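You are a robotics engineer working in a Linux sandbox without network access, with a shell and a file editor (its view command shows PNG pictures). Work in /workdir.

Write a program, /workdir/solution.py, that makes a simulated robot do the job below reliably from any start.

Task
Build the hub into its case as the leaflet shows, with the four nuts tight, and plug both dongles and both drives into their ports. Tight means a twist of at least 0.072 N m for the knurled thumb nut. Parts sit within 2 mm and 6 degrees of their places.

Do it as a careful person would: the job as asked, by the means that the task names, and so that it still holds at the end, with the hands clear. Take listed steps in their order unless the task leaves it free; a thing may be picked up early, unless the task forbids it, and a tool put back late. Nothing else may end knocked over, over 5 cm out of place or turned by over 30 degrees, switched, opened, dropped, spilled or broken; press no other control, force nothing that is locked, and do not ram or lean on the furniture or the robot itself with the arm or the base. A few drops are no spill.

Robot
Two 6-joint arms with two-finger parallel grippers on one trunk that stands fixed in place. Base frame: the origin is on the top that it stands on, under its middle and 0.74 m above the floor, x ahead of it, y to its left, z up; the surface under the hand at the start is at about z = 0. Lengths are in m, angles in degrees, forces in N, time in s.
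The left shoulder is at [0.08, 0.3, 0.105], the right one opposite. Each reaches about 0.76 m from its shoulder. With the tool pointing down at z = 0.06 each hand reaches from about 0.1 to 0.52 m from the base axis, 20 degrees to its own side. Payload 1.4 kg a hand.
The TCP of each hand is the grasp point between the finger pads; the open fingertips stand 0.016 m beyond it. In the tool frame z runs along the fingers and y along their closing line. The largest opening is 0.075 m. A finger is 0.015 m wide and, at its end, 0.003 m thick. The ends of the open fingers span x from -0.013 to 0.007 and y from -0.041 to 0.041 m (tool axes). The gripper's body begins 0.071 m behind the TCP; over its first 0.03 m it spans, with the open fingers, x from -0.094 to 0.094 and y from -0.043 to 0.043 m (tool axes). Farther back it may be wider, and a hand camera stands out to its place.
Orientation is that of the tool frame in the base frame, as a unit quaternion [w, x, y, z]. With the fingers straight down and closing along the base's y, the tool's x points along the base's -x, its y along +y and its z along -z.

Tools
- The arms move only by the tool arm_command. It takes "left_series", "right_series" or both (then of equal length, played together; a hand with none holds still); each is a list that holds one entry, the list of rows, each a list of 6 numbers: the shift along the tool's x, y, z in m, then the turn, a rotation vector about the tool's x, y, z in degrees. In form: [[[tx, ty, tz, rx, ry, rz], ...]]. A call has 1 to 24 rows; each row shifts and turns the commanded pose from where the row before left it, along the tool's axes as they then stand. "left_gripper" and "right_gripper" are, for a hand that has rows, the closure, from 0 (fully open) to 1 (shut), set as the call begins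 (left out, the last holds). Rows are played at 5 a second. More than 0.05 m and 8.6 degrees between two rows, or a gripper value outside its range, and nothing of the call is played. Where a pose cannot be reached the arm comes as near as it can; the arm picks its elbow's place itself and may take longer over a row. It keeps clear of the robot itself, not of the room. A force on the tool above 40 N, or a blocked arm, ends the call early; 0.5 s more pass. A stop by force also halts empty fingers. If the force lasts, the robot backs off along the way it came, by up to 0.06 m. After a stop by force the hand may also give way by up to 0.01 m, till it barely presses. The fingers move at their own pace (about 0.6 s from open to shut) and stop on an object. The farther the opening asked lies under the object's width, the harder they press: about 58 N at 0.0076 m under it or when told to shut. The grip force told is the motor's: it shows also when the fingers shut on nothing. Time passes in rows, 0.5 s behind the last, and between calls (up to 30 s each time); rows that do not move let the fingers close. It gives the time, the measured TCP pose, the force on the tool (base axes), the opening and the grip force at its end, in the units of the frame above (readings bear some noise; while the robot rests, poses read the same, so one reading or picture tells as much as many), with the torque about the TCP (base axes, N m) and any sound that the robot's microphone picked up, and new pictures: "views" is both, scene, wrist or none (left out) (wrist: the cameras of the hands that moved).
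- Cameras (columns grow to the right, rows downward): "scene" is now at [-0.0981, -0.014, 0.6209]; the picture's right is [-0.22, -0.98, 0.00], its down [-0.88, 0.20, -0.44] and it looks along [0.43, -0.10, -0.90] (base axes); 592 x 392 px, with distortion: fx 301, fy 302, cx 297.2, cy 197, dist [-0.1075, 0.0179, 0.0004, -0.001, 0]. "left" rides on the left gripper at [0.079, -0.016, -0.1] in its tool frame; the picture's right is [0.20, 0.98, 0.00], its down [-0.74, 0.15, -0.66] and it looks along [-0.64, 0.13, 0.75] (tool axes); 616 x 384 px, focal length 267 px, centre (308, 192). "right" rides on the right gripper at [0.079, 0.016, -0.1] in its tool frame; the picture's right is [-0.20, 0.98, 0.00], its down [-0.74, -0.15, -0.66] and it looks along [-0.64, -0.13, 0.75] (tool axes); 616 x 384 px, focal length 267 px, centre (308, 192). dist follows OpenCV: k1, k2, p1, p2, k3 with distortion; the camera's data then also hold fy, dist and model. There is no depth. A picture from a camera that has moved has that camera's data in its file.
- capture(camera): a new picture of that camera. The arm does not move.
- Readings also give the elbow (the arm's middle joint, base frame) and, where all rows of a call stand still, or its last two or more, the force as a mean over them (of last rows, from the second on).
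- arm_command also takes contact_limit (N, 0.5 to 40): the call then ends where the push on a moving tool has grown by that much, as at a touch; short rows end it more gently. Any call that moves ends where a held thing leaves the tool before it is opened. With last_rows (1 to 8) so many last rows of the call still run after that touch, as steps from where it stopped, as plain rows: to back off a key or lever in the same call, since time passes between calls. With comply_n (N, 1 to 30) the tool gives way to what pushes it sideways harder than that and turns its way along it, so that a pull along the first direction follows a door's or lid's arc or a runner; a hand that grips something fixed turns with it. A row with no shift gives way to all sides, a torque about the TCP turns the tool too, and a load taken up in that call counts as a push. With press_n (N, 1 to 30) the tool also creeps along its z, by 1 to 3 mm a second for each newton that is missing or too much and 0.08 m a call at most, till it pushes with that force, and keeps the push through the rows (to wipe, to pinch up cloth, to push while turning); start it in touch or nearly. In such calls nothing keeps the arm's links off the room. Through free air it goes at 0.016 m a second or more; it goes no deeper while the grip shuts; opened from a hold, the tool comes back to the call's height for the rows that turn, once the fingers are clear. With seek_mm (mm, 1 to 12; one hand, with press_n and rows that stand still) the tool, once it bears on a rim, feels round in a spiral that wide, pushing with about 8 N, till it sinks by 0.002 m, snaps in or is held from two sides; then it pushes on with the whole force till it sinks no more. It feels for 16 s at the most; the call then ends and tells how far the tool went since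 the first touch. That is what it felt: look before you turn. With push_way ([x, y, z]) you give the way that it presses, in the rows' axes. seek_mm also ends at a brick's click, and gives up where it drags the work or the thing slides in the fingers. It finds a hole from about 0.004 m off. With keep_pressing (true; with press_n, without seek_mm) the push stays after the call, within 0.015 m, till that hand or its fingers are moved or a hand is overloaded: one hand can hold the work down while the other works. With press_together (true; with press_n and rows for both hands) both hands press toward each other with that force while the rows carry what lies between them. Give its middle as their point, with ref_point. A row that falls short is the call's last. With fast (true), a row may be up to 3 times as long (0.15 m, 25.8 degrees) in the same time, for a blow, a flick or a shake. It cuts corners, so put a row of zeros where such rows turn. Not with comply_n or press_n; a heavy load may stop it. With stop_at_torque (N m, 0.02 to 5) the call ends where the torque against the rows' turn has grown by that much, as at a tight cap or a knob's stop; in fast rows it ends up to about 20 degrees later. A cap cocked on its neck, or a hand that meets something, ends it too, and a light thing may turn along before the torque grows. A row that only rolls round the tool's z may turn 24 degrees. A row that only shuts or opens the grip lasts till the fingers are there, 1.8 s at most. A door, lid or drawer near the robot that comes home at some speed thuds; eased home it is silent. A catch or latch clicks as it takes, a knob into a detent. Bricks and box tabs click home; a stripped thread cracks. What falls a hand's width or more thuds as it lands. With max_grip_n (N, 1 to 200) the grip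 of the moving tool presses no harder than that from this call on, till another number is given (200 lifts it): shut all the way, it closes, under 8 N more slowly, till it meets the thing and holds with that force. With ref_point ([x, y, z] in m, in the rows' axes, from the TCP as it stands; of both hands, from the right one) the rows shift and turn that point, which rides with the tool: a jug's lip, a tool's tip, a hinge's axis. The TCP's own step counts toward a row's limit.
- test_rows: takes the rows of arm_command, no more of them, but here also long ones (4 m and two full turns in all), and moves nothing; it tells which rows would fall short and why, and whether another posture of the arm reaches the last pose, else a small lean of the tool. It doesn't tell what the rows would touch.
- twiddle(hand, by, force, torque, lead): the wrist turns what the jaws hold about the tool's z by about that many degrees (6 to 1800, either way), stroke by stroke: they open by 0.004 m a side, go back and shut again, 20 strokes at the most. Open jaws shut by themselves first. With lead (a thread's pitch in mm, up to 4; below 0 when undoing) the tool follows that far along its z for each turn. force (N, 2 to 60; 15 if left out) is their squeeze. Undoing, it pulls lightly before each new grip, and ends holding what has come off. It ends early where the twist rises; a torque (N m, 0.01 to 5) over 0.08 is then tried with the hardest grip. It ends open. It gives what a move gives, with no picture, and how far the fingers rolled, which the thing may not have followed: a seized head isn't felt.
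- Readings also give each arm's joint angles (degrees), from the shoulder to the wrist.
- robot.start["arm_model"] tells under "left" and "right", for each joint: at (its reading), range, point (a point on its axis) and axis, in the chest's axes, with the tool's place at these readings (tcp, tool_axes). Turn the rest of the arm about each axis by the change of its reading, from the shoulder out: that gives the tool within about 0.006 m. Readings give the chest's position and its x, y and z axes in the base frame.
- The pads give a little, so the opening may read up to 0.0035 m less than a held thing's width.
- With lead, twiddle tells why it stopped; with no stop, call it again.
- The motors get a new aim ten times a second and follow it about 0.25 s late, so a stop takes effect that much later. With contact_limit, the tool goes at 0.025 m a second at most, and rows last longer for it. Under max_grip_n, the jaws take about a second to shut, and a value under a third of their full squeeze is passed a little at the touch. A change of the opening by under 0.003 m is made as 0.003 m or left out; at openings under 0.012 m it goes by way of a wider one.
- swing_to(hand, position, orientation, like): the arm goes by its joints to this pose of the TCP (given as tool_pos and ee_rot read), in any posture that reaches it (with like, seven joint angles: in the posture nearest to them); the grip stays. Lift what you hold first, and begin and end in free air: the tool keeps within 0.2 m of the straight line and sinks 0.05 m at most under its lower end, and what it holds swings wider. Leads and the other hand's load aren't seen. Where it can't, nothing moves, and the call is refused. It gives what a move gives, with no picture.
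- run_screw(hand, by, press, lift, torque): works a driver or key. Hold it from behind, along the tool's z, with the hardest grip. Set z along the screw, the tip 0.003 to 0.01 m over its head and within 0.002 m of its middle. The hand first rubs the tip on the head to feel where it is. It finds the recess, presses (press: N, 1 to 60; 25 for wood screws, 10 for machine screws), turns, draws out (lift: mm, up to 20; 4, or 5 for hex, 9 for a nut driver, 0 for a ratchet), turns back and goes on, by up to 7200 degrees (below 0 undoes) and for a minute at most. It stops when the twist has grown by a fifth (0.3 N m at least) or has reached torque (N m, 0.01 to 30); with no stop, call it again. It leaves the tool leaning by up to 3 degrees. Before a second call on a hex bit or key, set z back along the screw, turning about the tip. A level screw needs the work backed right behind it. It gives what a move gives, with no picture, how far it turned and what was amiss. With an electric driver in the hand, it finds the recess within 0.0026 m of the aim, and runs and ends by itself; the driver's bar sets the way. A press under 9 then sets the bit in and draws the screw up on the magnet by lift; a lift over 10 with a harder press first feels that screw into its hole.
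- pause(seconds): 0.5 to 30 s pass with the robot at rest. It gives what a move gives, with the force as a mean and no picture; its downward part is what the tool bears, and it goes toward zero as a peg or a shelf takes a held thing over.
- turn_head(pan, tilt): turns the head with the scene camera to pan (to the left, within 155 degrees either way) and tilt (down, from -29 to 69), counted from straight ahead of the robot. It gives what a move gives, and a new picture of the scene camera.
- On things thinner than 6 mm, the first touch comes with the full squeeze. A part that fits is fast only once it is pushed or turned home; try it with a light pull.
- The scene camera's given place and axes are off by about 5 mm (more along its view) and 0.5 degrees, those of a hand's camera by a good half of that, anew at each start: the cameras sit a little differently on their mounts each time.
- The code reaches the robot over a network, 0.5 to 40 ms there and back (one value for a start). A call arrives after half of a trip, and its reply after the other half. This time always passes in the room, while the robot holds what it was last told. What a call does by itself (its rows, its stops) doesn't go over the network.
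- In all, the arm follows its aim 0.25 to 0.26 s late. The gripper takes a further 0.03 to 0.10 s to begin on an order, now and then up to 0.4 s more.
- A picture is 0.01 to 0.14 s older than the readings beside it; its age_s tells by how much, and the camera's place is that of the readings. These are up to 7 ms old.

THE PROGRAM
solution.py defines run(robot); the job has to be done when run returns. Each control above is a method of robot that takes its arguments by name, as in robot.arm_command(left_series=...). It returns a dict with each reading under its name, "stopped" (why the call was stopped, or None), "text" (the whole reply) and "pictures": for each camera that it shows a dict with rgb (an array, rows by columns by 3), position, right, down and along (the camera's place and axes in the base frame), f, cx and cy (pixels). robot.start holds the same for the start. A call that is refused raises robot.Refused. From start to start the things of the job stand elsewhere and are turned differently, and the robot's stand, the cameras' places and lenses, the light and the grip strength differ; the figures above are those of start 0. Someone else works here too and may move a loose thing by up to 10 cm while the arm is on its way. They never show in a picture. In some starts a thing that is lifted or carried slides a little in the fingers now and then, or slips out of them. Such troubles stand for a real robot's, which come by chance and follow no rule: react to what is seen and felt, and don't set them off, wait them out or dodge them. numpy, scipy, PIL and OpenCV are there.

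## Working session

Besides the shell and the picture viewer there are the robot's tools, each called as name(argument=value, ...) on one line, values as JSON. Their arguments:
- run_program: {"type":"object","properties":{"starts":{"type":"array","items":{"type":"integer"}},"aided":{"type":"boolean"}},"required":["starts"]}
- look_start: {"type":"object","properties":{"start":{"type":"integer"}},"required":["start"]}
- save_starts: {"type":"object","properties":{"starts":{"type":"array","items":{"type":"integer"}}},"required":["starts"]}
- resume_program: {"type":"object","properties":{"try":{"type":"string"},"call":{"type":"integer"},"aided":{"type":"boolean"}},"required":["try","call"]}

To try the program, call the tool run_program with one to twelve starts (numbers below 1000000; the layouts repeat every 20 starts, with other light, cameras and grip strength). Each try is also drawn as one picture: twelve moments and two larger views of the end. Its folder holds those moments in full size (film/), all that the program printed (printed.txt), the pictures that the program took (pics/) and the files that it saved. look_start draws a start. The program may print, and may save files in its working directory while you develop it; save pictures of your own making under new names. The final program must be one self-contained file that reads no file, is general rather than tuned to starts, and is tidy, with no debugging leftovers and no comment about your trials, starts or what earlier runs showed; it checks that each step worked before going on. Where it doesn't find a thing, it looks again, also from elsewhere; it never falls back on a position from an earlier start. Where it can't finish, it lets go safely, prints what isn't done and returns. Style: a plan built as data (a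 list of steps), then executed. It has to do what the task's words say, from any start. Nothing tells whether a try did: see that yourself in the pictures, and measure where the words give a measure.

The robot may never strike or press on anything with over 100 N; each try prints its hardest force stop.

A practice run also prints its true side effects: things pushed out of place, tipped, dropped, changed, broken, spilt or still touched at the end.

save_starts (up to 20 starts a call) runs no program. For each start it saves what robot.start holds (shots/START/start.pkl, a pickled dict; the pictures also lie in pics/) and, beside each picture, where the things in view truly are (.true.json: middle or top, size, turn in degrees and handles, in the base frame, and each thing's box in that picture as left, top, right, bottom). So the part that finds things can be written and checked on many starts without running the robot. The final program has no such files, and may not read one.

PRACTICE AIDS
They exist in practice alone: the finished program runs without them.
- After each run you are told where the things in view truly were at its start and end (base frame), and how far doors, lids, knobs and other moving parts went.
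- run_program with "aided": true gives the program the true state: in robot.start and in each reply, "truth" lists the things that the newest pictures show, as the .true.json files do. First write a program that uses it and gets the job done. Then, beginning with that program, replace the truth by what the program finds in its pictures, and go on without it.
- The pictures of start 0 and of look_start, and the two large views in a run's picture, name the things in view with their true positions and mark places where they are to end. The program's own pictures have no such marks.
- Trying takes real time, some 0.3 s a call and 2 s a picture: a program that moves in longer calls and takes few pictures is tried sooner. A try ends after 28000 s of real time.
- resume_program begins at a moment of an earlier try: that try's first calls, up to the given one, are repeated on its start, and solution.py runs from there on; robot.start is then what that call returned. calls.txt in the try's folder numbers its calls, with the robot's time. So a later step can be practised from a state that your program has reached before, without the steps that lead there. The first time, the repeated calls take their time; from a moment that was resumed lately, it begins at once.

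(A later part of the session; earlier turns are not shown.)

```bash
cd /workdir && ls && wc -l src/*.py dev/*.py dev/*.sh && cat src/00_head.py src/10_solids.py src/20_kit.py
```

```text
__pycache__
dev
old
pics
runs
shots
solution.py
src
start0
   90 src/00_head.py
   72 src/10_solids.py
   98 src/20_kit.py
  237 src/30_view.py
  261 src/40_arm.py
  154 src/50_bench.py
  127 src/60_moves.py
  182 src/70_skills.py
   16 src/90_run.py
   39 dev/armfit.py
   43 dev/ba.py
   72 dev/base.py
   19 dev/bias.py
    7 dev/calls.py
   20 dev/crops.py
    4 dev/fake.py
  103 dev/harness.py
   12 dev/held.py
   44 dev/kin.py
   39 dev/kitfit.py
   30 dev/lib.py
   15 dev/rec.py
   12 dev/sheet.py
   11 dev/v.py
   23 dev/x_survey.py
   22 dev/x_truthfind.py
    5 dev/build.sh
    5 dev/resume.sh
 1762 total
import copy
import itertools

import cv2
import numpy as np
from scipy.spatial import ConvexHull
from scipy.spatial.transform import Rotation

# Lengths are in mm and angles in degrees, except in the calls to the robot. The world frame lies on the
# table under the middle of the kit's board, with x away from the robot, y to the left and z up.


class Trouble(Exception):
    """A step did not go as planned."""


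# ---------------------------------------------------------------- poses

UP = np.array([0.0, 0.0, 1.0])
SIGNS = (-1, 1)


def frame(rot=np.eye(3), pos=(0, 0, 0)):
    """A pose as a 4 x 4 matrix; like most helpers here it also works on stacks."""
    pose = np.zeros(np.broadcast_shapes(np.shape(rot)[:-2], np.shape(pos)[:-1]) + (4, 4))
    pose[..., :3, :3], pose[..., :3, 3], pose[..., 3, 3] = rot, pos, 1
    return pose


def triple(x, y, z):
    return np.stack(np.broadcast_arrays(x, y, z), -1).astype(float)


def turn(vector):
    vector = np.array(vector, float)
    return Rotation.from_rotvec(vector.reshape(-1, 3), degrees=True).as_matrix().reshape(vector.shape + (3,))


def shift(x=0.0, y=0.0, z=0.0):
    return frame(pos=triple(x, y, z))


def spin(x=0.0, y=0.0, z=0.0):
    return frame(turn(triple(x, y, z)))


def inv(pose):
    back = np.swapaxes(pose[..., :3, :3], -1, -2)
    return frame(back, -(back @ pose[..., :3, 3:])[..., 0])


def apply(pose, points):
    """The points as the pose places them (for a stack of poses: one set for each)."""
    points = np.asarray(points, float)
    return points @ np.swapaxes(pose[..., :3, :3], -1, -2) + (pose[..., :3, 3] if points.ndim == 1 else pose[..., None, :3, 3])


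def twist(change):
    """The pose for three shifts and a rotation vector."""
    change = np.asarray(change, float)
    return frame(turn(change[..., 3:]), change[..., :3])


def twist_of(pose):
    return np.concatenate([pose[..., :3, 3], Rotation.from_matrix(pose[..., :3, :3]).as_rotvec(degrees=True)], -1)


def unit(vector):
    return vector / (np.linalg.norm(vector, axis=-1, keepdims=True) + 1e-12)


def heading(vector):
    return np.degrees(np.arctan2(vector[..., 1], vector[..., 0]))


def angle_about(axis, first, second):
    """The turn about the axis that brings the first vector nearest to the second."""
    level = (first * second).sum(-1) - (first * axis).sum(-1) * (second * axis).sum(-1)
    return np.degrees(np.arctan2((np.cross(first, second) * axis).sum(-1), level))


def lean_of(pose):
    return np.degrees(np.arccos(np.clip(pose[..., 2, 2], -1, 1)))


def grid(*values):
    """Every combination of the values, as one flat array for each."""
    return [column.ravel() for column in np.meshgrid(*values, indexing='ij')]


# ---------------------------------------------------------------- shapes


class Solid:
    """A convex piece of one colour. A piece that is not `sharp` only hides others and takes up room."""

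    def __init__(self, points, colour, top=None, bottom=None, sharp=True):
        points = np.asarray(points, float)
        hull = ConvexHull(points)
        planes, face = np.unique(np.round(hull.equations, 6) + 0.0, axis=0, return_inverse=True)
        self.points, self.planes, self.sharp = points[hull.vertices], planes, sharp
        self.colours = np.tile(np.array(colour, float), (len(planes), 1))
        for way, paint in ((1, top), (-1, bottom)):
            if paint is not None:
                self.colours[way * planes[:, 2] > 0.99] = paint
        edges = np.array([(*np.delete(hull.simplices[i], k), face[i], face[j])
                          for i, beside in enumerate(hull.neighbors) for k, j in enumerate(beside) if face[i] < face[j]])
        self.ends, self.sides = points[edges[:, :2]], edges[:, 2:]
        self.painted = np.any(self.colours[self.sides[:, 0]] != self.colours[self.sides[:, 1]], axis=1)

    def cast(self, origin, rays):
        """Depth at which each ray enters (inf for a miss), and the colour there."""
        height = self.planes[:, :3] @ origin + self.planes[:, 3]
        slope = rays @ self.planes[:, :3].T
        slope[slope == 0] = 1e-12
        depth = -height / slope
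        enter = np.where(slope < 0, depth, -np.inf)
        face, near = enter.argmax(1), enter.max(1)
        far = np.where(slope > 0, depth, np.inf).min(1)
        return np.where((near < far) & (near > 0), near, np.inf), self.colours[face]

    def moved(self, pose):
        other = copy.copy(self)
        other.points, other.ends, other.planes = apply(pose, self.points), apply(pose, self.ends), self.planes @ inv(pose)
        return other

    def dotted(self, spacing):
        """Points along all edges."""
        points = np.vstack([np.linspace(a, b, int(np.linalg.norm(b - a) / spacing) + 2) for a, b in self.ends])
        return points[np.unique(np.round(points / spacing * 2), axis=0, return_index=True)[1]]


def prism(outline, low, high, colour, **style):
    return Solid([(x, y, z) for x, y in outline for z in (low, high)], colour, **style)


def box(xs, ys, zs, colour, **style):
    return Solid(list(itertools.product(xs, ys, zs)), colour, **style)


def soft_box(xs, ys, zs, radius, colour):
    """A box whose edges are rounded off."""
    corners, middle = np.array(list(itertools.product(xs, ys, zs)), float), np.mean([xs, ys, zs], 1)
    return Solid([corner + np.sign(middle - corner) * 0.62 * radius * inset for corner in corners for inset in 1 - np.eye(3)], colour)


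def ring(radius, x=0.0, y=0.0, count=24):
    angles = np.arange(count) * 2 * np.pi / count
    return np.c_[x + radius * np.cos(angles), y + radius * np.sin(angles)]


def rounded(half, radius):
    return np.vstack([ring(radius, x, y, 16) for x, y in itertools.product((radius - half, half - radius), repeat=2)])


class Body:
    """Solids that move together, with their pose in the world or, if `held`, in the tool frame."""

    def __init__(self, solids, pose=np.eye(4), held=False):
        self.solids, self.pose, self.held = solids, pose, held


# ---------------------------------------------------------------- the kit

GREEN, WOOD, TABLE, WHITE = (88, 128, 100), (140, 105, 65), (165, 155, 138), (165, 165, 158)
BLACK, AMBER, STEEL, GLASS = (44, 44, 48), (185, 125, 25), (160, 160, 160), (78, 112, 132)
RED, BLUE, BRASS, IVORY = (165, 42, 36), (30, 60, 140), (170, 130, 45), (225, 222, 205)
QUADRANTS = list(itertools.product(SIGNS, SIGNS))
BOARD = np.array([150.0, 220.0])    # half its size
MAT = 10.2                          # height of its top
CASE = shift(-10, 0, 31.5)          # the middle of the case bottom's top face, in its nest
POSTS = [(23.4 * a, 23.4 * b) for a, b in QUADRANTS]
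POST_TIP = 28.5                     # over the case bottom


class Kind:
    """A sort of part: its shape about the point where it is gripped, and how it may be gripped.

    `widths` are its sizes along the axes on which the fingers may close. The fingertips go `depth` under that point,
    and the jaws are told to close to `squeeze` under its width. `shaded` is how it looks between them. A round part
    has `rests`, the leans of its axis at which it stays, and rights itself from `steady` degrees beside them.
    """

    def __init__(self, name, solids, widths, depth, squeeze, shaded=None, rests=(), steady=15):
        self.name, self.solids, self.widths, self.shaded = name, solids, widths, shaded or solids
        self.depth, self.squeeze, self.rests, self.steady = depth, squeeze, np.array(rests), steady
        self.points = np.vstack([solid.dotted(5) for solid in solids] + [solid.points for solid in solids])
        self.bottom, self.is_round = -self.points[:, 2].min(), bool(rests)
        self.flips = self.is_round and len(rests) == 2


def tube(name, length, sections, side, top, depth, squeeze, rests):
    """A round part with a bore, from sections of (radius, bottom, top)."""
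    def solids(top):
        return ([prism(ring(radius), low, high, side, top=top, bottom=top) for radius, low, high in sections]
                + [prism(ring(1.5, count=12), -length / 2 - 0.05, length / 2 + 0.05, np.multiply(top, 0.35))])
    return Kind(name, solids(top), {0: 2 * sections[0][0], 2: length}, depth, squeeze, solids(np.multiply(top, 0.45)), rests)


def plug(name, length, width, colour):
    """A USB plug along x, gripped 8 mm from its rear end."""
    front = length - 8
    solids = [soft_box((-8, front), (-width / 2, width / 2), (-3.5, 3.5), 1.5, colour),
              box((front, front + 12), (-6, 6), (2.05, 2.25), STEEL),
              box((front, front + 11.9), (-5.9, 5.9), (-2.25, 2.05), STEEL, sharp=False)]
    kind = Kind(name, solids, {1: width}, 3.5, 9)
    kind.front = front
    return kind


SHORT = tube('short spacer', 8, [(3.75, -4, 4)], (125, 32, 28), RED, 2.0, 2.8, (0, 90))
LONG = tube('long spacer', 12, [(3.75, -6, 6)], (140, 143, 125), IVORY, 0.0, 2.8, (0, 90))
NUT = tube('nut', 9, [(6, -1.5, 4.5), (4, -4.5, -1.5)], (120, 95, 28), BRASS, 2.0, 4, (0, 56.3, 90, 180))
HUB = Kind('hub', [prism(rounded(27, 2.5), -0.8, 0.8, AMBER), box((-27, -18), (-4, 4), (0.8, 4.8), AMBER, top=STEEL, sharp=False),
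                   box((-20, 20), (-12, 12), (0.8, 6), AMBER, sharp=False)]
           + [box((11.85 * a - 6.8, 11.85 * a + 6.8), (13 * b, 27 * b), (0.8, 6.5), AMBER, top=STEEL) for a, b in QUADRANTS],
           {0: 54, 1: 54}, 4.5, 4)
COVER = Kind('cover', [prism(rounded(29, 3), -1.5, 1.5, GLASS)], {0: 58, 1: 58}, 4.5, 4)
DONGLE = plug('dongle', 20, 14.8, BLACK)
RED_DRIVE = plug('red drive', 44, 15.9, RED)
BLUE_DRIVE = plug('blue drive', 44, 15.9, BLUE)

# The parts for which the board has a stand, and how they lie there.
STANDS = ([(SHORT, shift(-115, y, 19)) for y in (-141, -105, 105, 141)]
          + [(HUB, shift(0, 135, 24.8)), (COVER, shift(0, -135, 25.5))]
          + [(kind, shift(82 - kind.front, y, 22.5))
             for kind, y in ((DONGLE, 110), (DONGLE, -110), (BLUE_DRIVE, 155), (RED_DRIVE, -155))])


class Part(Body):
    def __init__(self, kind, pose):
        super().__init__(kind.solids, pose)
        self.kind = kind

    def set_pose(self, pose, held):
        self.pose, self.held, self.solids = pose, held, self.kind.shaded if held else self.kind.solids


def make_board():
    """The board with its nest, pegs and stands."""
    slab = [(a * (BOARD[0] - inset), b * (BOARD[1] - inset), z) for a, b in QUADRANTS for inset, z in ((2.5, MAT - 0.05), (0, 7), (0, 0))]
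    solids = [box((-147.5, 147.5), (-217.4, 217.4), (MAT - 0.05, MAT), GREEN), Solid(slab, WOOD, sharp=False),
              box((-45.8, 25.8), (-35.8, 35.8), (MAT, 25.9), WHITE),
              box((-16.7, 16.7), (118.3, 151.7), (MAT, 24), WHITE), box((-16.7, 16.7), (-151, -119), (MAT, 24), WHITE)]
    for a, b in QUADRANTS:
        solids.append(box((-10 + 18.3 * a, -10 + 35.8 * a), (31.6 * b, 35.8 * b), (25.9, 29.8), WHITE))
        solids.append(box((-10 + 31.6 * a, -10 + 35.8 * a), (18.3 * b, 31.3 * b), (25.9, 29.8), WHITE))
        for x in (-115, -72):
            solids.append(prism(ring(3.3, x, b * (123 + 18 * a), 16), MAT, 15, WHITE))
    for b in SIGNS:
        solids += [box((x, 80.8), (b * y - 4.9, b * y + 4.9), (MAT, 19), WHITE) for x, y in ((39.2, 155), (63.4, 110))]
    return Body(solids)


def make_case():
    posts = [Solid([(*point, z) for radius, z in ((1.5, 0), (1.5, POST_TIP - 2), (0.5, POST_TIP)) for point in ring(radius, x, y, 12)],
                   (130, 135, 130), sharp=False) for x, y in POSTS]
    return Body([prism(rounded(31, 3), -5.5, 0, BLACK)] + posts, CASE)
```

```bash
cd /workdir && cat src/30_view.py src/40_arm.py
```

```text
# ---------------------------------------------------------------- pictures


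def tone(rgb):
    """Log brightness and two log colour ratios: their differences do not depend on the light."""
    logs = np.log(np.asarray(rgb, np.float32) + 12)
    return np.stack([logs.mean(-1), logs[..., 0] - logs[..., 1], logs[..., 2] - logs[..., 1]], -1)


GAMMA = 2.0
TONE_TRUST = 1 / np.array([0.3, 0.12, 0.12]) ** 2


class Outline:
    """Points on the visible edges of bodies, each with the change of tone expected across it."""

    def __init__(self, owner, points, along, contrast, side):
        self.owner, self.points, self.along, self.contrast, self.side = owner, points, along, contrast, side

    def pick(self, keep):
        return Outline(*(field[keep] for field in (self.owner, self.points, self.along, self.contrast, self.side)))


class View:
    """One picture, with the camera's pose in the world and (for a hand camera) on its tool."""

    def __init__(self, picture, pose=None, mount=None):
        self.rgb = np.asarray(picture['rgb'], np.float32)
        self.size = np.array(self.rgb.shape[1::-1])
        self.focal = np.array([picture['f'], picture.get('fy', picture['f'])])
        self.centre = np.array([picture['cx'], picture['cy']]) - 0.5
        if np.any(picture.get('dist', 0)):
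            lens = np.array([[self.focal[0], 0, self.centre[0]], [0, self.focal[1], self.centre[1]], [0, 0, 1]])
            self.rgb = cv2.undistort(self.rgb, lens, np.array(picture['dist'], float))
        axes = Rotation.from_matrix(np.c_[picture['right'], picture['down'], picture['along']]).as_matrix()
        self.given = frame(axes, 1000 * np.array(picture['position']))
        self.pose = self.given if pose is None else pose
        self.mount, self.placed = mount, False

    def relative(self, body):
        return inv(self.mount if body.held else self.pose) @ body.pose

    def pixels(self, points):
        return points[..., :2] / np.maximum(points[..., 2:], 1e-3) * self.focal + self.centre

    def rays(self, pixels):
        return np.concatenate([(pixels - self.centre) / self.focal, np.ones(pixels.shape[:-1] + (1,))], -1)

    def on_level(self, pixels, height):
        """Where the pixels' rays meet a level plane."""
        rays = self.rays(pixels) @ self.pose[:3, :3].T
        return self.pose[:3, 3] + rays * (height - self.pose[2, 3]) / np.minimum(rays[..., 2:], -1e-6)

    def inside(self, pixels, margin=0):
        return np.all((pixels >= margin) & (pixels <= self.size - 1 - margin), axis=-1)

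    def sample(self, pixels, image=None):
        pixels = pixels.astype(np.float32)
        image = self.rgb if image is None else image
        return cv2.remap(image, pixels[..., 0], pixels[..., 1], cv2.INTER_LINEAR, borderMode=cv2.BORDER_REPLICATE)

    def cast(self, bodies, pixels):
        """Depth, colour and index of the body that the model shows at each pixel."""
        depth, colour, owner = np.full(len(pixels), np.inf), np.zeros((len(pixels), 3)), np.full(len(pixels), -1)
        rays, (u, v) = self.rays(pixels), pixels.T.copy()
        for index, body in enumerate(bodies):
            pose = self.relative(body)
            origin = inv(pose)[:3, 3]
            for solid in body.solids:
                corners = apply(pose, solid.points)
                if corners[:, 2].max() < 1:
                    continue
                near = np.arange(len(pixels))
                if corners[:, 2].min() > 1:
                    spots = self.pixels(corners)
                    (left, top), (right, bottom) = spots.min(0), spots.max(0)
                    near = np.flatnonzero((u >= left) & (u <= right) & (v >= top) & (v <= bottom))
                if len(near):
                    found, paint = solid.cast(origin, rays[near] @ pose[:3, :3])
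                    nearer = found < depth[near]
                    near = near[nearer]
                    depth[near], colour[near], owner[near] = found[nearer], paint[nearer], index
        return depth, colour, owner

    def outline(self, bodies, wanted, spacing=3.0, gap=2.0):
        """The edges of the `wanted` bodies that should show clearly, given all `bodies`."""
        parts = []
        for index, body in enumerate(bodies):
            if body not in wanted:
                continue
            pose = self.relative(body)
            origin = inv(pose)[:3, 3]
            ends = []
            for solid in body.solids:
                if solid.sharp:
                    front = (solid.planes[:, :3] @ origin + solid.planes[:, 3] > 0)[solid.sides]
                    ends.append(solid.ends[(front[:, 0] != front[:, 1]) | (front.all(1) & solid.painted)])
            if not ends:
                continue
            ends = np.concatenate(ends)
            along = ends[:, 1] - ends[:, 0]
            cuts = np.ceil(np.linalg.norm(along, axis=1) / 12).astype(int)
            edge = np.repeat(np.arange(len(ends)), cuts)
            along = along[edge] / cuts[edge, None]
            first = ends[edge, 0] + along * (np.arange(len(edge)) - (np.cumsum(cuts) - cuts)[edge])[:, None]
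            a, b = apply(pose, first), apply(pose, first + along)
            length = np.linalg.norm(self.pixels(a) - self.pixels(b), axis=1)
            length *= (np.minimum(a[:, 2], b[:, 2]) > 15) & self.inside(self.pixels((a + b) / 2), -40)
            total = np.cumsum(length)
            marks = np.arange(spacing / 2, total[-1], spacing)
            edge = np.searchsorted(total, marks)
            points = first[edge] + along[edge] * (1 - (total[edge] - marks) / length[edge])[:, None]
            parts.append((np.full(len(edge), index), points, unit(along[edge])))
        if not parts:
            parts = [(np.zeros(0, int), np.zeros((0, 3)), np.zeros((0, 3)))]
        owner, points, along = (np.concatenate(field) for field in zip(*parts))
        line = Outline(owner, points, along, np.zeros((len(owner), 3)), np.ones(len(owner)))
        spots, normals, placed = self.place(bodies, line)
        offsets = np.array([-gap, -0.3, 0.3, gap])
        probes = spots[:, None] + offsets[:, None] * normals[:, None]
        depth, colour, _ = self.cast(bodies, probes.reshape(-1, 2))
        depth, colour = depth.reshape(-1, 4) - placed[:, 2:], colour.reshape(-1, 4, 3)
        line.contrast = tone(colour[:, 2]) - tone(colour[:, 1])
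        line.side = np.where(np.abs(depth[:, 1]) < np.abs(depth[:, 2]), 1.0, -1.0)
        seen = (depth[:, 1:3].min(1) > -1.5) & (np.abs(depth[:, 1:3]).min(1) < 2.5) & np.isfinite(depth).all(1)
        clean = np.all((colour[:, 0] == colour[:, 1]) & (colour[:, 2] == colour[:, 3]), axis=1)
        return line.pick(seen & clean & (line.contrast ** 2 @ TONE_TRUST > 2) & self.inside(spots, 3))

    def place(self, bodies, line):
        """Where the outline's points fall in the picture, the normals there, and the points in camera axes."""
        poses = np.array([self.relative(body) for body in bodies])[line.owner]
        points = np.einsum('nij,nj->ni', poses[:, :3, :3], line.points) + poses[:, :3, 3]
        spots = self.pixels(points)
        tangent = unit(self.pixels(points + 0.1 * np.einsum('nij,nj->ni', poses[:, :3, :3], line.along)) - spots)
        return spots, tangent[:, ::-1] * (1, -1), points

    def edges(self, spots, normals, contrast, reach):
        """How far along each normal the expected edge lies, and how clear it is (0 to 1)."""
        if not len(spots):
            return np.zeros(0), np.zeros(0)
        steps = np.arange(-reach - 3, reach + 3.01, 0.5)
        probes = spots[:, None] + steps[:, None] * normals[:, None]
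        aside = (normals[:, ::-1] * (0.7, -0.7))[:, None]
        profile = (self.sample(probes - aside) + self.sample(probes + aside)) / 2
        tones = tone(profile)
        change = tones[:, 8:-4] - tones[:, 4:-8]
        match = np.einsum('nsk,nk->ns', change, contrast * TONE_TRUST) / (contrast ** 2 @ TONE_TRUST)[:, None]
        peak = np.zeros(match.shape, bool)
        peak[:, 1:-1] = (match[:, 1:-1] >= match[:, :-2]) & (match[:, 1:-1] > match[:, 2:])
        merit = np.clip(match, 0, 0.6) * peak * np.exp(-0.5 * (steps[6:-6] / reach) ** 2)
        best, rows = merit.argmax(1), np.arange(len(spots))
        window = np.maximum(profile[rows[:, None], best[:, None] + np.arange(2, 11)], 0) ** GAMMA
        slope = np.einsum('nsk,nk->ns', np.diff(window, axis=1), window[:, -2] - window[:, 1])
        slope = np.maximum(slope - 0.2 * slope.max(1, keepdims=True), 0) + 1e-9
        offset = steps[best + 6] + slope @ np.arange(-1.75, 2, 0.5) / slope.sum(1)
        clear = np.clip(match[rows, best] * peak[rows, best] / 0.3 - 0.4, 0, 1)
        return offset, clear * self.inside(spots + offset[:, None] * normals, 2)

    def agreement(self, spots, normals, contrast, blur):
        """How well the picture shows the expected edges at spots (trials by points), up to 1 for each."""
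        tones = tone(cv2.GaussianBlur(self.rgb, (0, 0), blur))
        change = self.sample(spots + 1.7 * blur * normals, tones) - self.sample(spots - 1.7 * blur * normals, tones)
        match = np.einsum('tnk,nk->tn', change, contrast * TONE_TRUST) / (contrast ** 2 @ TONE_TRUST)
        return np.clip(match / 0.6, -0.3, 1) * self.inside(spots, 2)


class Fit:
    """Moves the view or bodies until the outlines of the `wanted` bodies lie on the edges in the picture.

    `free` maps each thing that may move to how far it may be off: six deviations along and about its own
    axes, or several mixtures of these as columns. `values` holds the moves found, in units of these deviations.
    """

    def __init__(self, view, bodies, wanted, free, reaches=(3, 2, 1.5), search=(), spacing=3.0, gap=1.5):
        self.view, self.bodies, self.wanted, self.gap = view, bodies, wanted, gap
        self.poses = {thing: thing.pose for thing in free}
        self.roots = [spread if np.ndim(spread) == 2 else np.diag(spread)[:, np.flatnonzero(spread)] for spread in free.values()]
        self.values = np.zeros(sum(root.shape[1] for root in self.roots))
        if search:
            self.search(search)
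        for reach in reaches:
            self.refine(reach, spacing)

    def put(self, values):
        first = 0
        for (thing, pose), root in zip(self.poses.items(), self.roots):
            thing.pose = pose @ twist(root @ values[first:first + root.shape[1]])
            first += root.shape[1]

    def undo(self):
        self.put(0 * self.values)

    def linearise(self, spacing):
        """The outline, its spots and normals in the picture, and how the spots move with the values."""
        line = self.view.outline(self.bodies, self.wanted, spacing, self.gap)
        spots, normals, _ = self.view.place(self.bodies, line)
        slopes = np.zeros((len(self.values),) + spots.shape)
        for k, nudge in enumerate(0.01 * np.eye(len(self.values))):
            self.put(self.values + nudge)
            slopes[k] = (self.view.place(self.bodies, line)[0] - spots) / 0.01
        self.put(self.values)
        return line, spots, normals, slopes

    def search(self, blurs, trials=3000):
        """Tries many values, ever closer round the best ones, on ever sharper pictures."""
        line, spots, normals, slopes = self.linearise(2.0)
        if not len(spots):
            return
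        some = slice(None, None, len(spots) // 150 + 1)
        spots, normals, contrast, slopes = spots[some], normals[some], line.contrast[some], slopes[:, some]
        effect, ways = np.linalg.eigh(np.einsum('ank,bnk->ab', slopes, slopes) / len(spots))
        dice, best, stride = np.random.default_rng(0), np.zeros((1, len(effect))), np.full(len(effect), 1.3)
        for blur in blurs:
            tried = best[dice.integers(len(best), size=trials)] + (dice.normal(size=(trials, len(effect))) * stride) @ ways.T
            tried = np.vstack([best, tried])
            score = self.view.agreement(spots + np.tensordot(tried, slopes, 1), normals, contrast, blur).mean(1)
            best = tried[np.argsort(0.004 * (tried ** 2).sum(1) - score)[:12]]
            stride = np.minimum(0.5, 0.6 * blur / np.sqrt(np.abs(effect) + 1e-9))
        self.values = best[0]
        self.put(self.values)

    def refine(self, reach, spacing):
        line, spots, normals, slopes = self.linearise(spacing)
        offset, clear = self.view.edges(spots, normals, line.contrast, reach)
        slopes = np.einsum('ank,nk->na', slopes, normals)
        step = np.zeros(len(self.values))
        for scale in np.geomspace(reach, max(reach / 4, 0.45), 6):
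            weight = clear / (1 + ((offset - slopes @ step) / scale) ** 2) ** 2 / 0.5 ** 2 * spacing / 3
            information = (slopes.T * weight) @ slopes + np.eye(len(step))
            step = np.linalg.solve(information, (slopes.T * weight) @ offset - self.values)
        self.values, self.covariance = self.values + step, np.linalg.inv(information)
        self.put(self.values)
        self.owner, self.good = line.owner, (np.abs(offset - slopes @ step) < 0.8) & (clear > 0.3)
        self.share = self.good.sum() / (len(self.good) + 3)


# ---------------------------------------------------------------- the arms

FINGER = np.array([[5.51, -0.05, 14.74], [5.84, 2.75, 15.34], [-5.05, 0, 14.92], [-4, 2, 13.5], [7.37, 0.04, 0.27],
                   [6.07, 7.63, -12.47], [-27.69, 0.68, -9.97], [-23.23, 1.76, -9.16], [-17.54, 0, 1.23],
                   [7.09, 2.94, -48.03], [6.24, 23.02, -49.59], [-62.79, 2.95, -49.22], [-62, 10, -50]])
TIP = np.array([0, 0, 15.2])        # the point between the fingertips
OPEN = 75.0
LEEWAY = 1.5                        # kept from the joints' limits
FINGERS = {s: [Solid(FINGER[:9] * (1, s, 1), BLACK), Solid(FINGER[[4, 5, 6, 7, 9, 10, 11, 12]] * (1, s, 1), BLACK),
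               box((-60, 9), (-12 * s, 28 * s), (-80, -46), BLACK, sharp=False)] for s in SIGNS}
FINGER_POINTS = np.vstack([FINGERS[1][0].dotted(2), FINGERS[1][1].dotted(5)])
PALM_POINTS = np.vstack([triple(*grid(np.linspace(-94, 94, 20), np.linspace(-43, 43, 10), -71)),
                         triple(*grid((-94, 104), np.linspace(-43, 43, 6), (-85, -100, -125))),
                         [(x, y, z) for x, y in ring(60, count=12) for z in (-130, -165, -200)]])


def fingers(width):
    return [Body(FINGERS[s], shift(y=s * width / 2), held=True) for s in SIGNS]


def hand_points(width):
    """Points on the hand in the tool frame, to check where it has room."""
    finger = FINGER_POINTS + (0, width / 2, 0)
    return np.vstack([finger, finger * (1, -1, 1), PALM_POINTS])


def attitude(yaw, tilt):
    """The tool's turn with level jaws: its camera looks along `yaw`, and its fingers lean that way by `tilt`."""
    return spin(z=yaw) @ spin(y=180 - np.asarray(tilt))


class Chain:
    """An arm's six joints as the robot describes them, in its base frame."""

    def __init__(self, start, side):
        model, chest = start['arm_model'][side], np.array(start['chest position'])
        self.real = np.flatnonzero(np.any(model['axis'], axis=1))
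        self.at, self.range, points, axes = (np.array(model[key], float)[self.real] for key in ('at', 'range', 'point', 'axis'))
        self.points, self.axes = 1000 * (points + chest), unit(axes)
        self.tool = frame(Rotation.from_matrix(np.transpose(model['tool_axes'])).as_matrix(), 1000 * (model['tcp'] + chest))
        self.wrist = self.points[5] + self.axes[5] * ((self.points[4] - self.points[5]) @ self.axes[5])
        self.screws = np.zeros((6, 4, 4))
        self.screws[:, :3, :3] = np.cross(np.eye(3), self.axes[:, None])
        self.screws[:, :3, 3] = np.cross(self.points, self.axes)

    def joint(self, index, change):
        change, screw = np.radians(change)[..., None, None], self.screws[index]
        return np.eye(4) + np.sin(change) * screw + (1 - np.cos(change)) * (screw @ screw)

    def links(self, joints):
        return list(itertools.accumulate((self.joint(k, joints[..., k] - self.at[k]) for k in range(6)), np.matmul))

    def pose(self, joints):
        return self.links(joints)[5] @ self.tool

    def solve(self, poses):
        """The joint angles for tool poses, elbow up. Beyond its reach the elbow's angle runs out of range."""
        (foot, shoulder, elbow, cuff), (upright, across, _, _, side, roll) = self.points[:4], self.axes
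        moved = poses @ inv(self.tool)
        swing = angle_about(upright, self.wrist - foot, apply(moved, self.wrist) - foot)
        moved = self.joint(0, -swing) @ moved
        pointing = moved[..., :3, :3] @ roll
        way = np.sign(across @ np.cross(side, roll))
        wave = way * np.degrees(np.arcsin(np.clip(pointing @ across, -1, 1)) - np.arcsin(roll @ across))
        waved = self.joint(4, wave)[..., :3, :3]
        pitch = angle_about(across, waved @ roll, pointing)
        pitched = self.joint(3, pitch)[..., :3, :3]
        rolled = angle_about(roll, side, np.swapaxes(pitched @ waved, -1, -2) @ moved[..., :3, :3] @ side)
        span = apply(moved, self.wrist) - pitched @ (self.wrist - cuff) - shoulder
        upper, fore = elbow - shoulder, cuff - elbow
        cosine = ((span ** 2).sum(-1) - upper @ upper - fore @ fore) / (2 * np.sqrt((upper @ upper) * (fore @ fore)))
        bend = np.degrees(np.arccos(np.clip(cosine, -1, 1))) - angle_about(across, upper, fore)
        lift = angle_about(across, upper + self.joint(2, bend)[..., :3, :3] @ fore, span)
        return self.at + np.stack([swing, lift, bend - 100 * np.maximum(cosine - 1, 0), pitch - lift - bend, wave, rolled], -1)

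    def weight(self, joints):
        """The torque (N m) that the arm's own weight puts on each joint."""
        links = self.links(joints)
        points = np.array([apply(link, point) for link, point in zip(links, self.points)])
        axes = np.array([link[:3, :3] @ axis for link, axis in zip(links, self.axes)])
        centres = np.vstack([(points[:4] + points[1:5]) / 2, points[5], apply(links[5] @ self.tool, (10, 0, -95))])
        carried = np.triu(np.tile((0, 1.5, 1.0, 0.47, 0.4, 0.75), (6, 1)))
        levers = carried @ centres - carried.sum(1)[:, None] * points
        return (np.cross(levers, -0.00981 * UP) * axes).sum(1)


class Arm:
    """An arm whose true pose is kept from its readings and from errors that are learnt from its pictures."""

    # The errors: pose of the foot, joint offsets, sag for each N m, pose of the tool, and passing joint errors.
    FOOT, OFFSET, SAG, TOOL, PASSING = slice(0, 6), slice(6, 12), slice(12, 18), slice(18, 24), slice(24, 30)
    USUAL = np.r_[0, 0, 0, 0, -0.8, 0, np.zeros(6), 0, 0.05, 0, 0.45, 0.6, 0, np.zeros(12)]
    SPREAD = np.r_[12, 12, 6, 0.6, 0.6, 1, 1, 1.2, 1, 3, 2.5, 4, 0, 0.05, 0.08, 0.15, 0.2, 0,
                   0.7, 0.7, 0.7, 0.2, 0.2, 0.2, 0.06, 0.03, 0.03, 0.05, 0.05, 0.05]
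    PLAY = np.array([0.12, 0, 0, 0, 0.05, 0.04])
    PICTURE_NOISE = np.diag([0.15, 0.15, 0.15, 0.05, 0.05, 0.05]) ** 2

    def __init__(self, robot, side, base):
        self.robot, self.side, self.base = robot, side, base
        self.chain = Chain(robot.start, side)
        self.errors, self.doubt = self.USUAL.copy(), np.diag(self.SPREAD ** 2)
        self.joints, self.slack, self.load, self.parked = self.chain.at, np.zeros(6), None, False
        self.take(robot.start)
        self.restart()
        self.mount = inv(self.read) @ View(robot.start['pictures'][side]).given

    def take(self, reply):
        w, x, y, z = reply[f'{self.side}_ee_rot']
        self.read = frame(Rotation.from_quat([x, y, z, w]).as_matrix(), 1000 * np.array(reply[f'{self.side}_tool_pos']))
        self.width = 1000 * reply[f'{self.side}_grip_width']
        self.force = self.base[:3, :3] @ reply[f'{self.side}_wrist_force']
        joints = self.chain.solve(self.read)
        change, self.joints = joints - self.joints, joints
        self.slack = np.clip(self.slack - change, -self.PLAY, self.PLAY)
        kept = np.ones(len(self.errors))
        kept[self.PASSING] = np.exp(-np.abs(change) / 0.5)
        self.errors = self.errors * kept
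        self.doubt = self.doubt * np.outer(kept, kept) + np.diag((1 - kept ** 2) * self.SPREAD ** 2)
        return reply

    def misreading(self, joints, errors):
        """The true pose is the first of these poses, times the read one, times the second."""
        bent = joints + self.slack + errors[..., self.OFFSET] + errors[..., self.PASSING] + errors[..., self.SAG] * self.chain.weight(joints)
        foot = frame(pos=self.chain.points[0])
        return (self.base @ foot @ twist(errors[..., self.FOOT]) @ inv(foot),
                inv(self.chain.pose(joints)) @ self.chain.pose(bent) @ twist(errors[..., self.TOOL]))

    @property
    def pose(self):
        before, after = self.misreading(self.joints, self.errors)
        return before @ self.read @ after

    @property
    def foot(self):
        return apply(self.base, self.chain.points[0])

    def reading_for(self, pose):
        joints = self.joints_for(pose)
        for _ in range(2):
            before, after = self.misreading(joints, self.errors)
            reading = inv(before) @ pose @ inv(after)
            joints = self.chain.solve(reading)
        return reading

    def joints_for(self, poses):
        before, _ = self.misreading(self.joints, self.errors)
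        bent = self.errors[self.OFFSET] + self.errors[self.SAG] * self.chain.weight(self.joints)
        return self.chain.solve(inv(before) @ poses @ inv(twist(self.errors[self.TOOL]))) - bent

    def between(self, goal, shares):
        """Poses on the way to the goal: the fingertips go straight, and the hand turns as the joints would turn it."""
        ends = np.array([self.pose, goal])
        first, last = self.joints_for(ends)
        turned = self.chain.pose(first + np.outer(shares, last - first))
        fixes = twist_of(inv(self.base @ turned[[0, -1]]) @ ends)
        turned = self.base @ turned @ twist(fixes[0] + np.outer(shares, fixes[1] - fixes[0]))
        first, last = apply(ends, TIP)
        return frame(turned[:, :3, :3], first + np.outer(shares, last - first)) @ frame(pos=-TIP)

    def eased(self, poses):
        """The poses, leant outward about the fingertips as far as the arm needs to reach them."""
        poses, tips = poses.copy(), apply(poses, TIP)
        step = frame(turn(1.5 * unit(np.cross(tips - self.foot, UP))), tips) @ frame(pos=-tips)
        for _ in range(40):
            short = self.leeway(poses)[:, 2:4].min(1) < LEEWAY
            if not short.any():
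                break
            poses[short] = step[short] @ poses[short]
        return poses

    def leeway(self, poses):
        """How far each joint stays from its limits at these poses."""
        joints = self.joints_for(poses)
        return np.minimum(joints - self.chain.range[:, 0] - (0, 0, 12, 0, 8, 0), self.chain.range[:, 1] - joints - (0, 0, 15, 0, 8, 0))

    def camera_spread(self):
        """How far the camera may be off (the root of its covariance), and how the errors go with that."""
        before, after = self.misreading(self.joints, self.errors + 0.01 * np.eye(len(self.errors)))
        slopes = twist_of(inv(self.pose @ self.mount) @ before @ self.read @ after @ self.mount) / 0.01
        spread = np.linalg.cholesky(slopes.T @ self.doubt @ slopes + self.PICTURE_NOISE)
        return spread, self.doubt @ slopes @ np.linalg.inv(spread).T

    def learn(self, fit):
        """Takes in a fit in which this arm's view was the first free thing."""
        gain = self.camera_spread()[1]
        self.errors = self.errors + gain @ fit.values[:6]
        self.doubt = self.doubt - gain @ (np.eye(6) - fit.covariance[:6, :6]) @ gain.T

    def unsettle(self, distance, strained=False):
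        """Allows for the board having slid that far, and for the arm being bent by a push."""
        self.doubt[self.FOOT, self.FOOT] += np.diag([distance, distance, 0, 0, 0, distance / 5]) ** 2
        self.doubt[self.PASSING, self.PASSING] += strained * np.diag([0.15, 0.15, 0.15, 0.4, 0.4, 0.4]) ** 2

    def capture(self):
        return View(self.robot.capture(camera=self.side)['pictures'][self.side], self.pose @ self.mount, self.mount)

    def find_mount(self):
        """Finds where the camera sits on the hand from the outlines of the fingers at three openings."""
        backdrop = Body([box((-900, 100), (-900, 900), (60, 61), TABLE, sharp=False)])
        spread = (2, 2, 4, 0.2, 0.2, 0.2)
        for width, reaches in ((OPEN, (14, 9, 5, 3, 2)), (12, (4, 3, 2)), (40, (3, 2))):
            self.grip(width)
            view, pair = self.capture(), [Body(finger.solids, finger.pose) for finger in fingers(self.width)]
            view.pose = self.mount
            fit = Fit(view, pair + [backdrop], pair, {view: spread}, reaches, gap=2)
            self.mount, spread = view.pose, fit.roots[0] @ np.linalg.cholesky(fit.covariance)

    def play(self, rows, width=None, **options):
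        request = {f'{self.side}_series': [(np.reshape(rows, (-1, 6)) * (0.001, 0.001, 0.001, 1, 1, 1)).tolist()]}
        if width is not None:
            request[f'{self.side}_gripper'] = float(np.clip(1 - width / OPEN, 0, 1))
        return self.take(self.robot.arm_command(**request, **options))

    def rows_through(self, poses, pace):
        """Rows through the poses, in the steps of 0.1 mm that the robot takes."""
        rows = []
        for pose in poses:
            reading = self.reading_for(frame(pos=self.trim) @ pose)
            change = twist_of(inv(self.command) @ reading)
            for left in range(int(max(np.linalg.norm(change[:3]) / pace, np.linalg.norm(change[3:]) / 8)) + 1, 0, -1):
                rows.append(np.round(twist_of(inv(self.command) @ reading) / left, 1))
                self.command = self.command @ twist(rows[-1])
        return rows

    def restart(self):
        """Counts further moves from where the hand is."""
        self.command, self.trim = self.read, np.zeros(3)

    def follow(self, poses, pace=25.0, **options):
        """Moves through the poses, by `pace` in a row at most; tells whether all rows were played."""
        rows = self.rows_through(poses, pace)
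        for first in range(0, len(rows), 24):
            reply = self.play(rows[first:first + 24], **options)
            if reply['stopped'] or any('reach' in key or 'would meet' in key for key in reply):
                self.restart()
                return False
        return True

    def miss(self, goal):
        """How far the fingertips are from where the goal puts them."""
        return apply(goal, TIP) - apply(self.pose, TIP)

    def approach(self, goal, back, across=0.45, tries=4):
        """Comes to the goal from `back` till it ends in line with it: coming the same way, the joints lag the same."""
        way = unit(back)
        for gain in (0.9, 0.7, 0.5, 0.5, 0.5)[:tries]:
            self.follow([frame(pos=back) @ goal] * 2 + [goal] * 2, pace=2.5)
            miss = self.miss(goal)
            along = miss @ way
            if np.linalg.norm(miss - along * way) < across and abs(along) < 2:
                return
            self.trim = self.trim + gain * (miss - np.clip(along, -0.8, 0.8) * way)

    def settle(self, goal):
        """Goes to a pose nearby and shakes the friction out of the joints, so that the hand does not jump later."""
        self.follow([goal, *shift(z=[2.6, -2.2, 1.8, -1.4, 1, -0.6, 0.3, 0]) @ goal], pace=5)

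    def grip(self, width):
        self.play(np.zeros(6), width)
```

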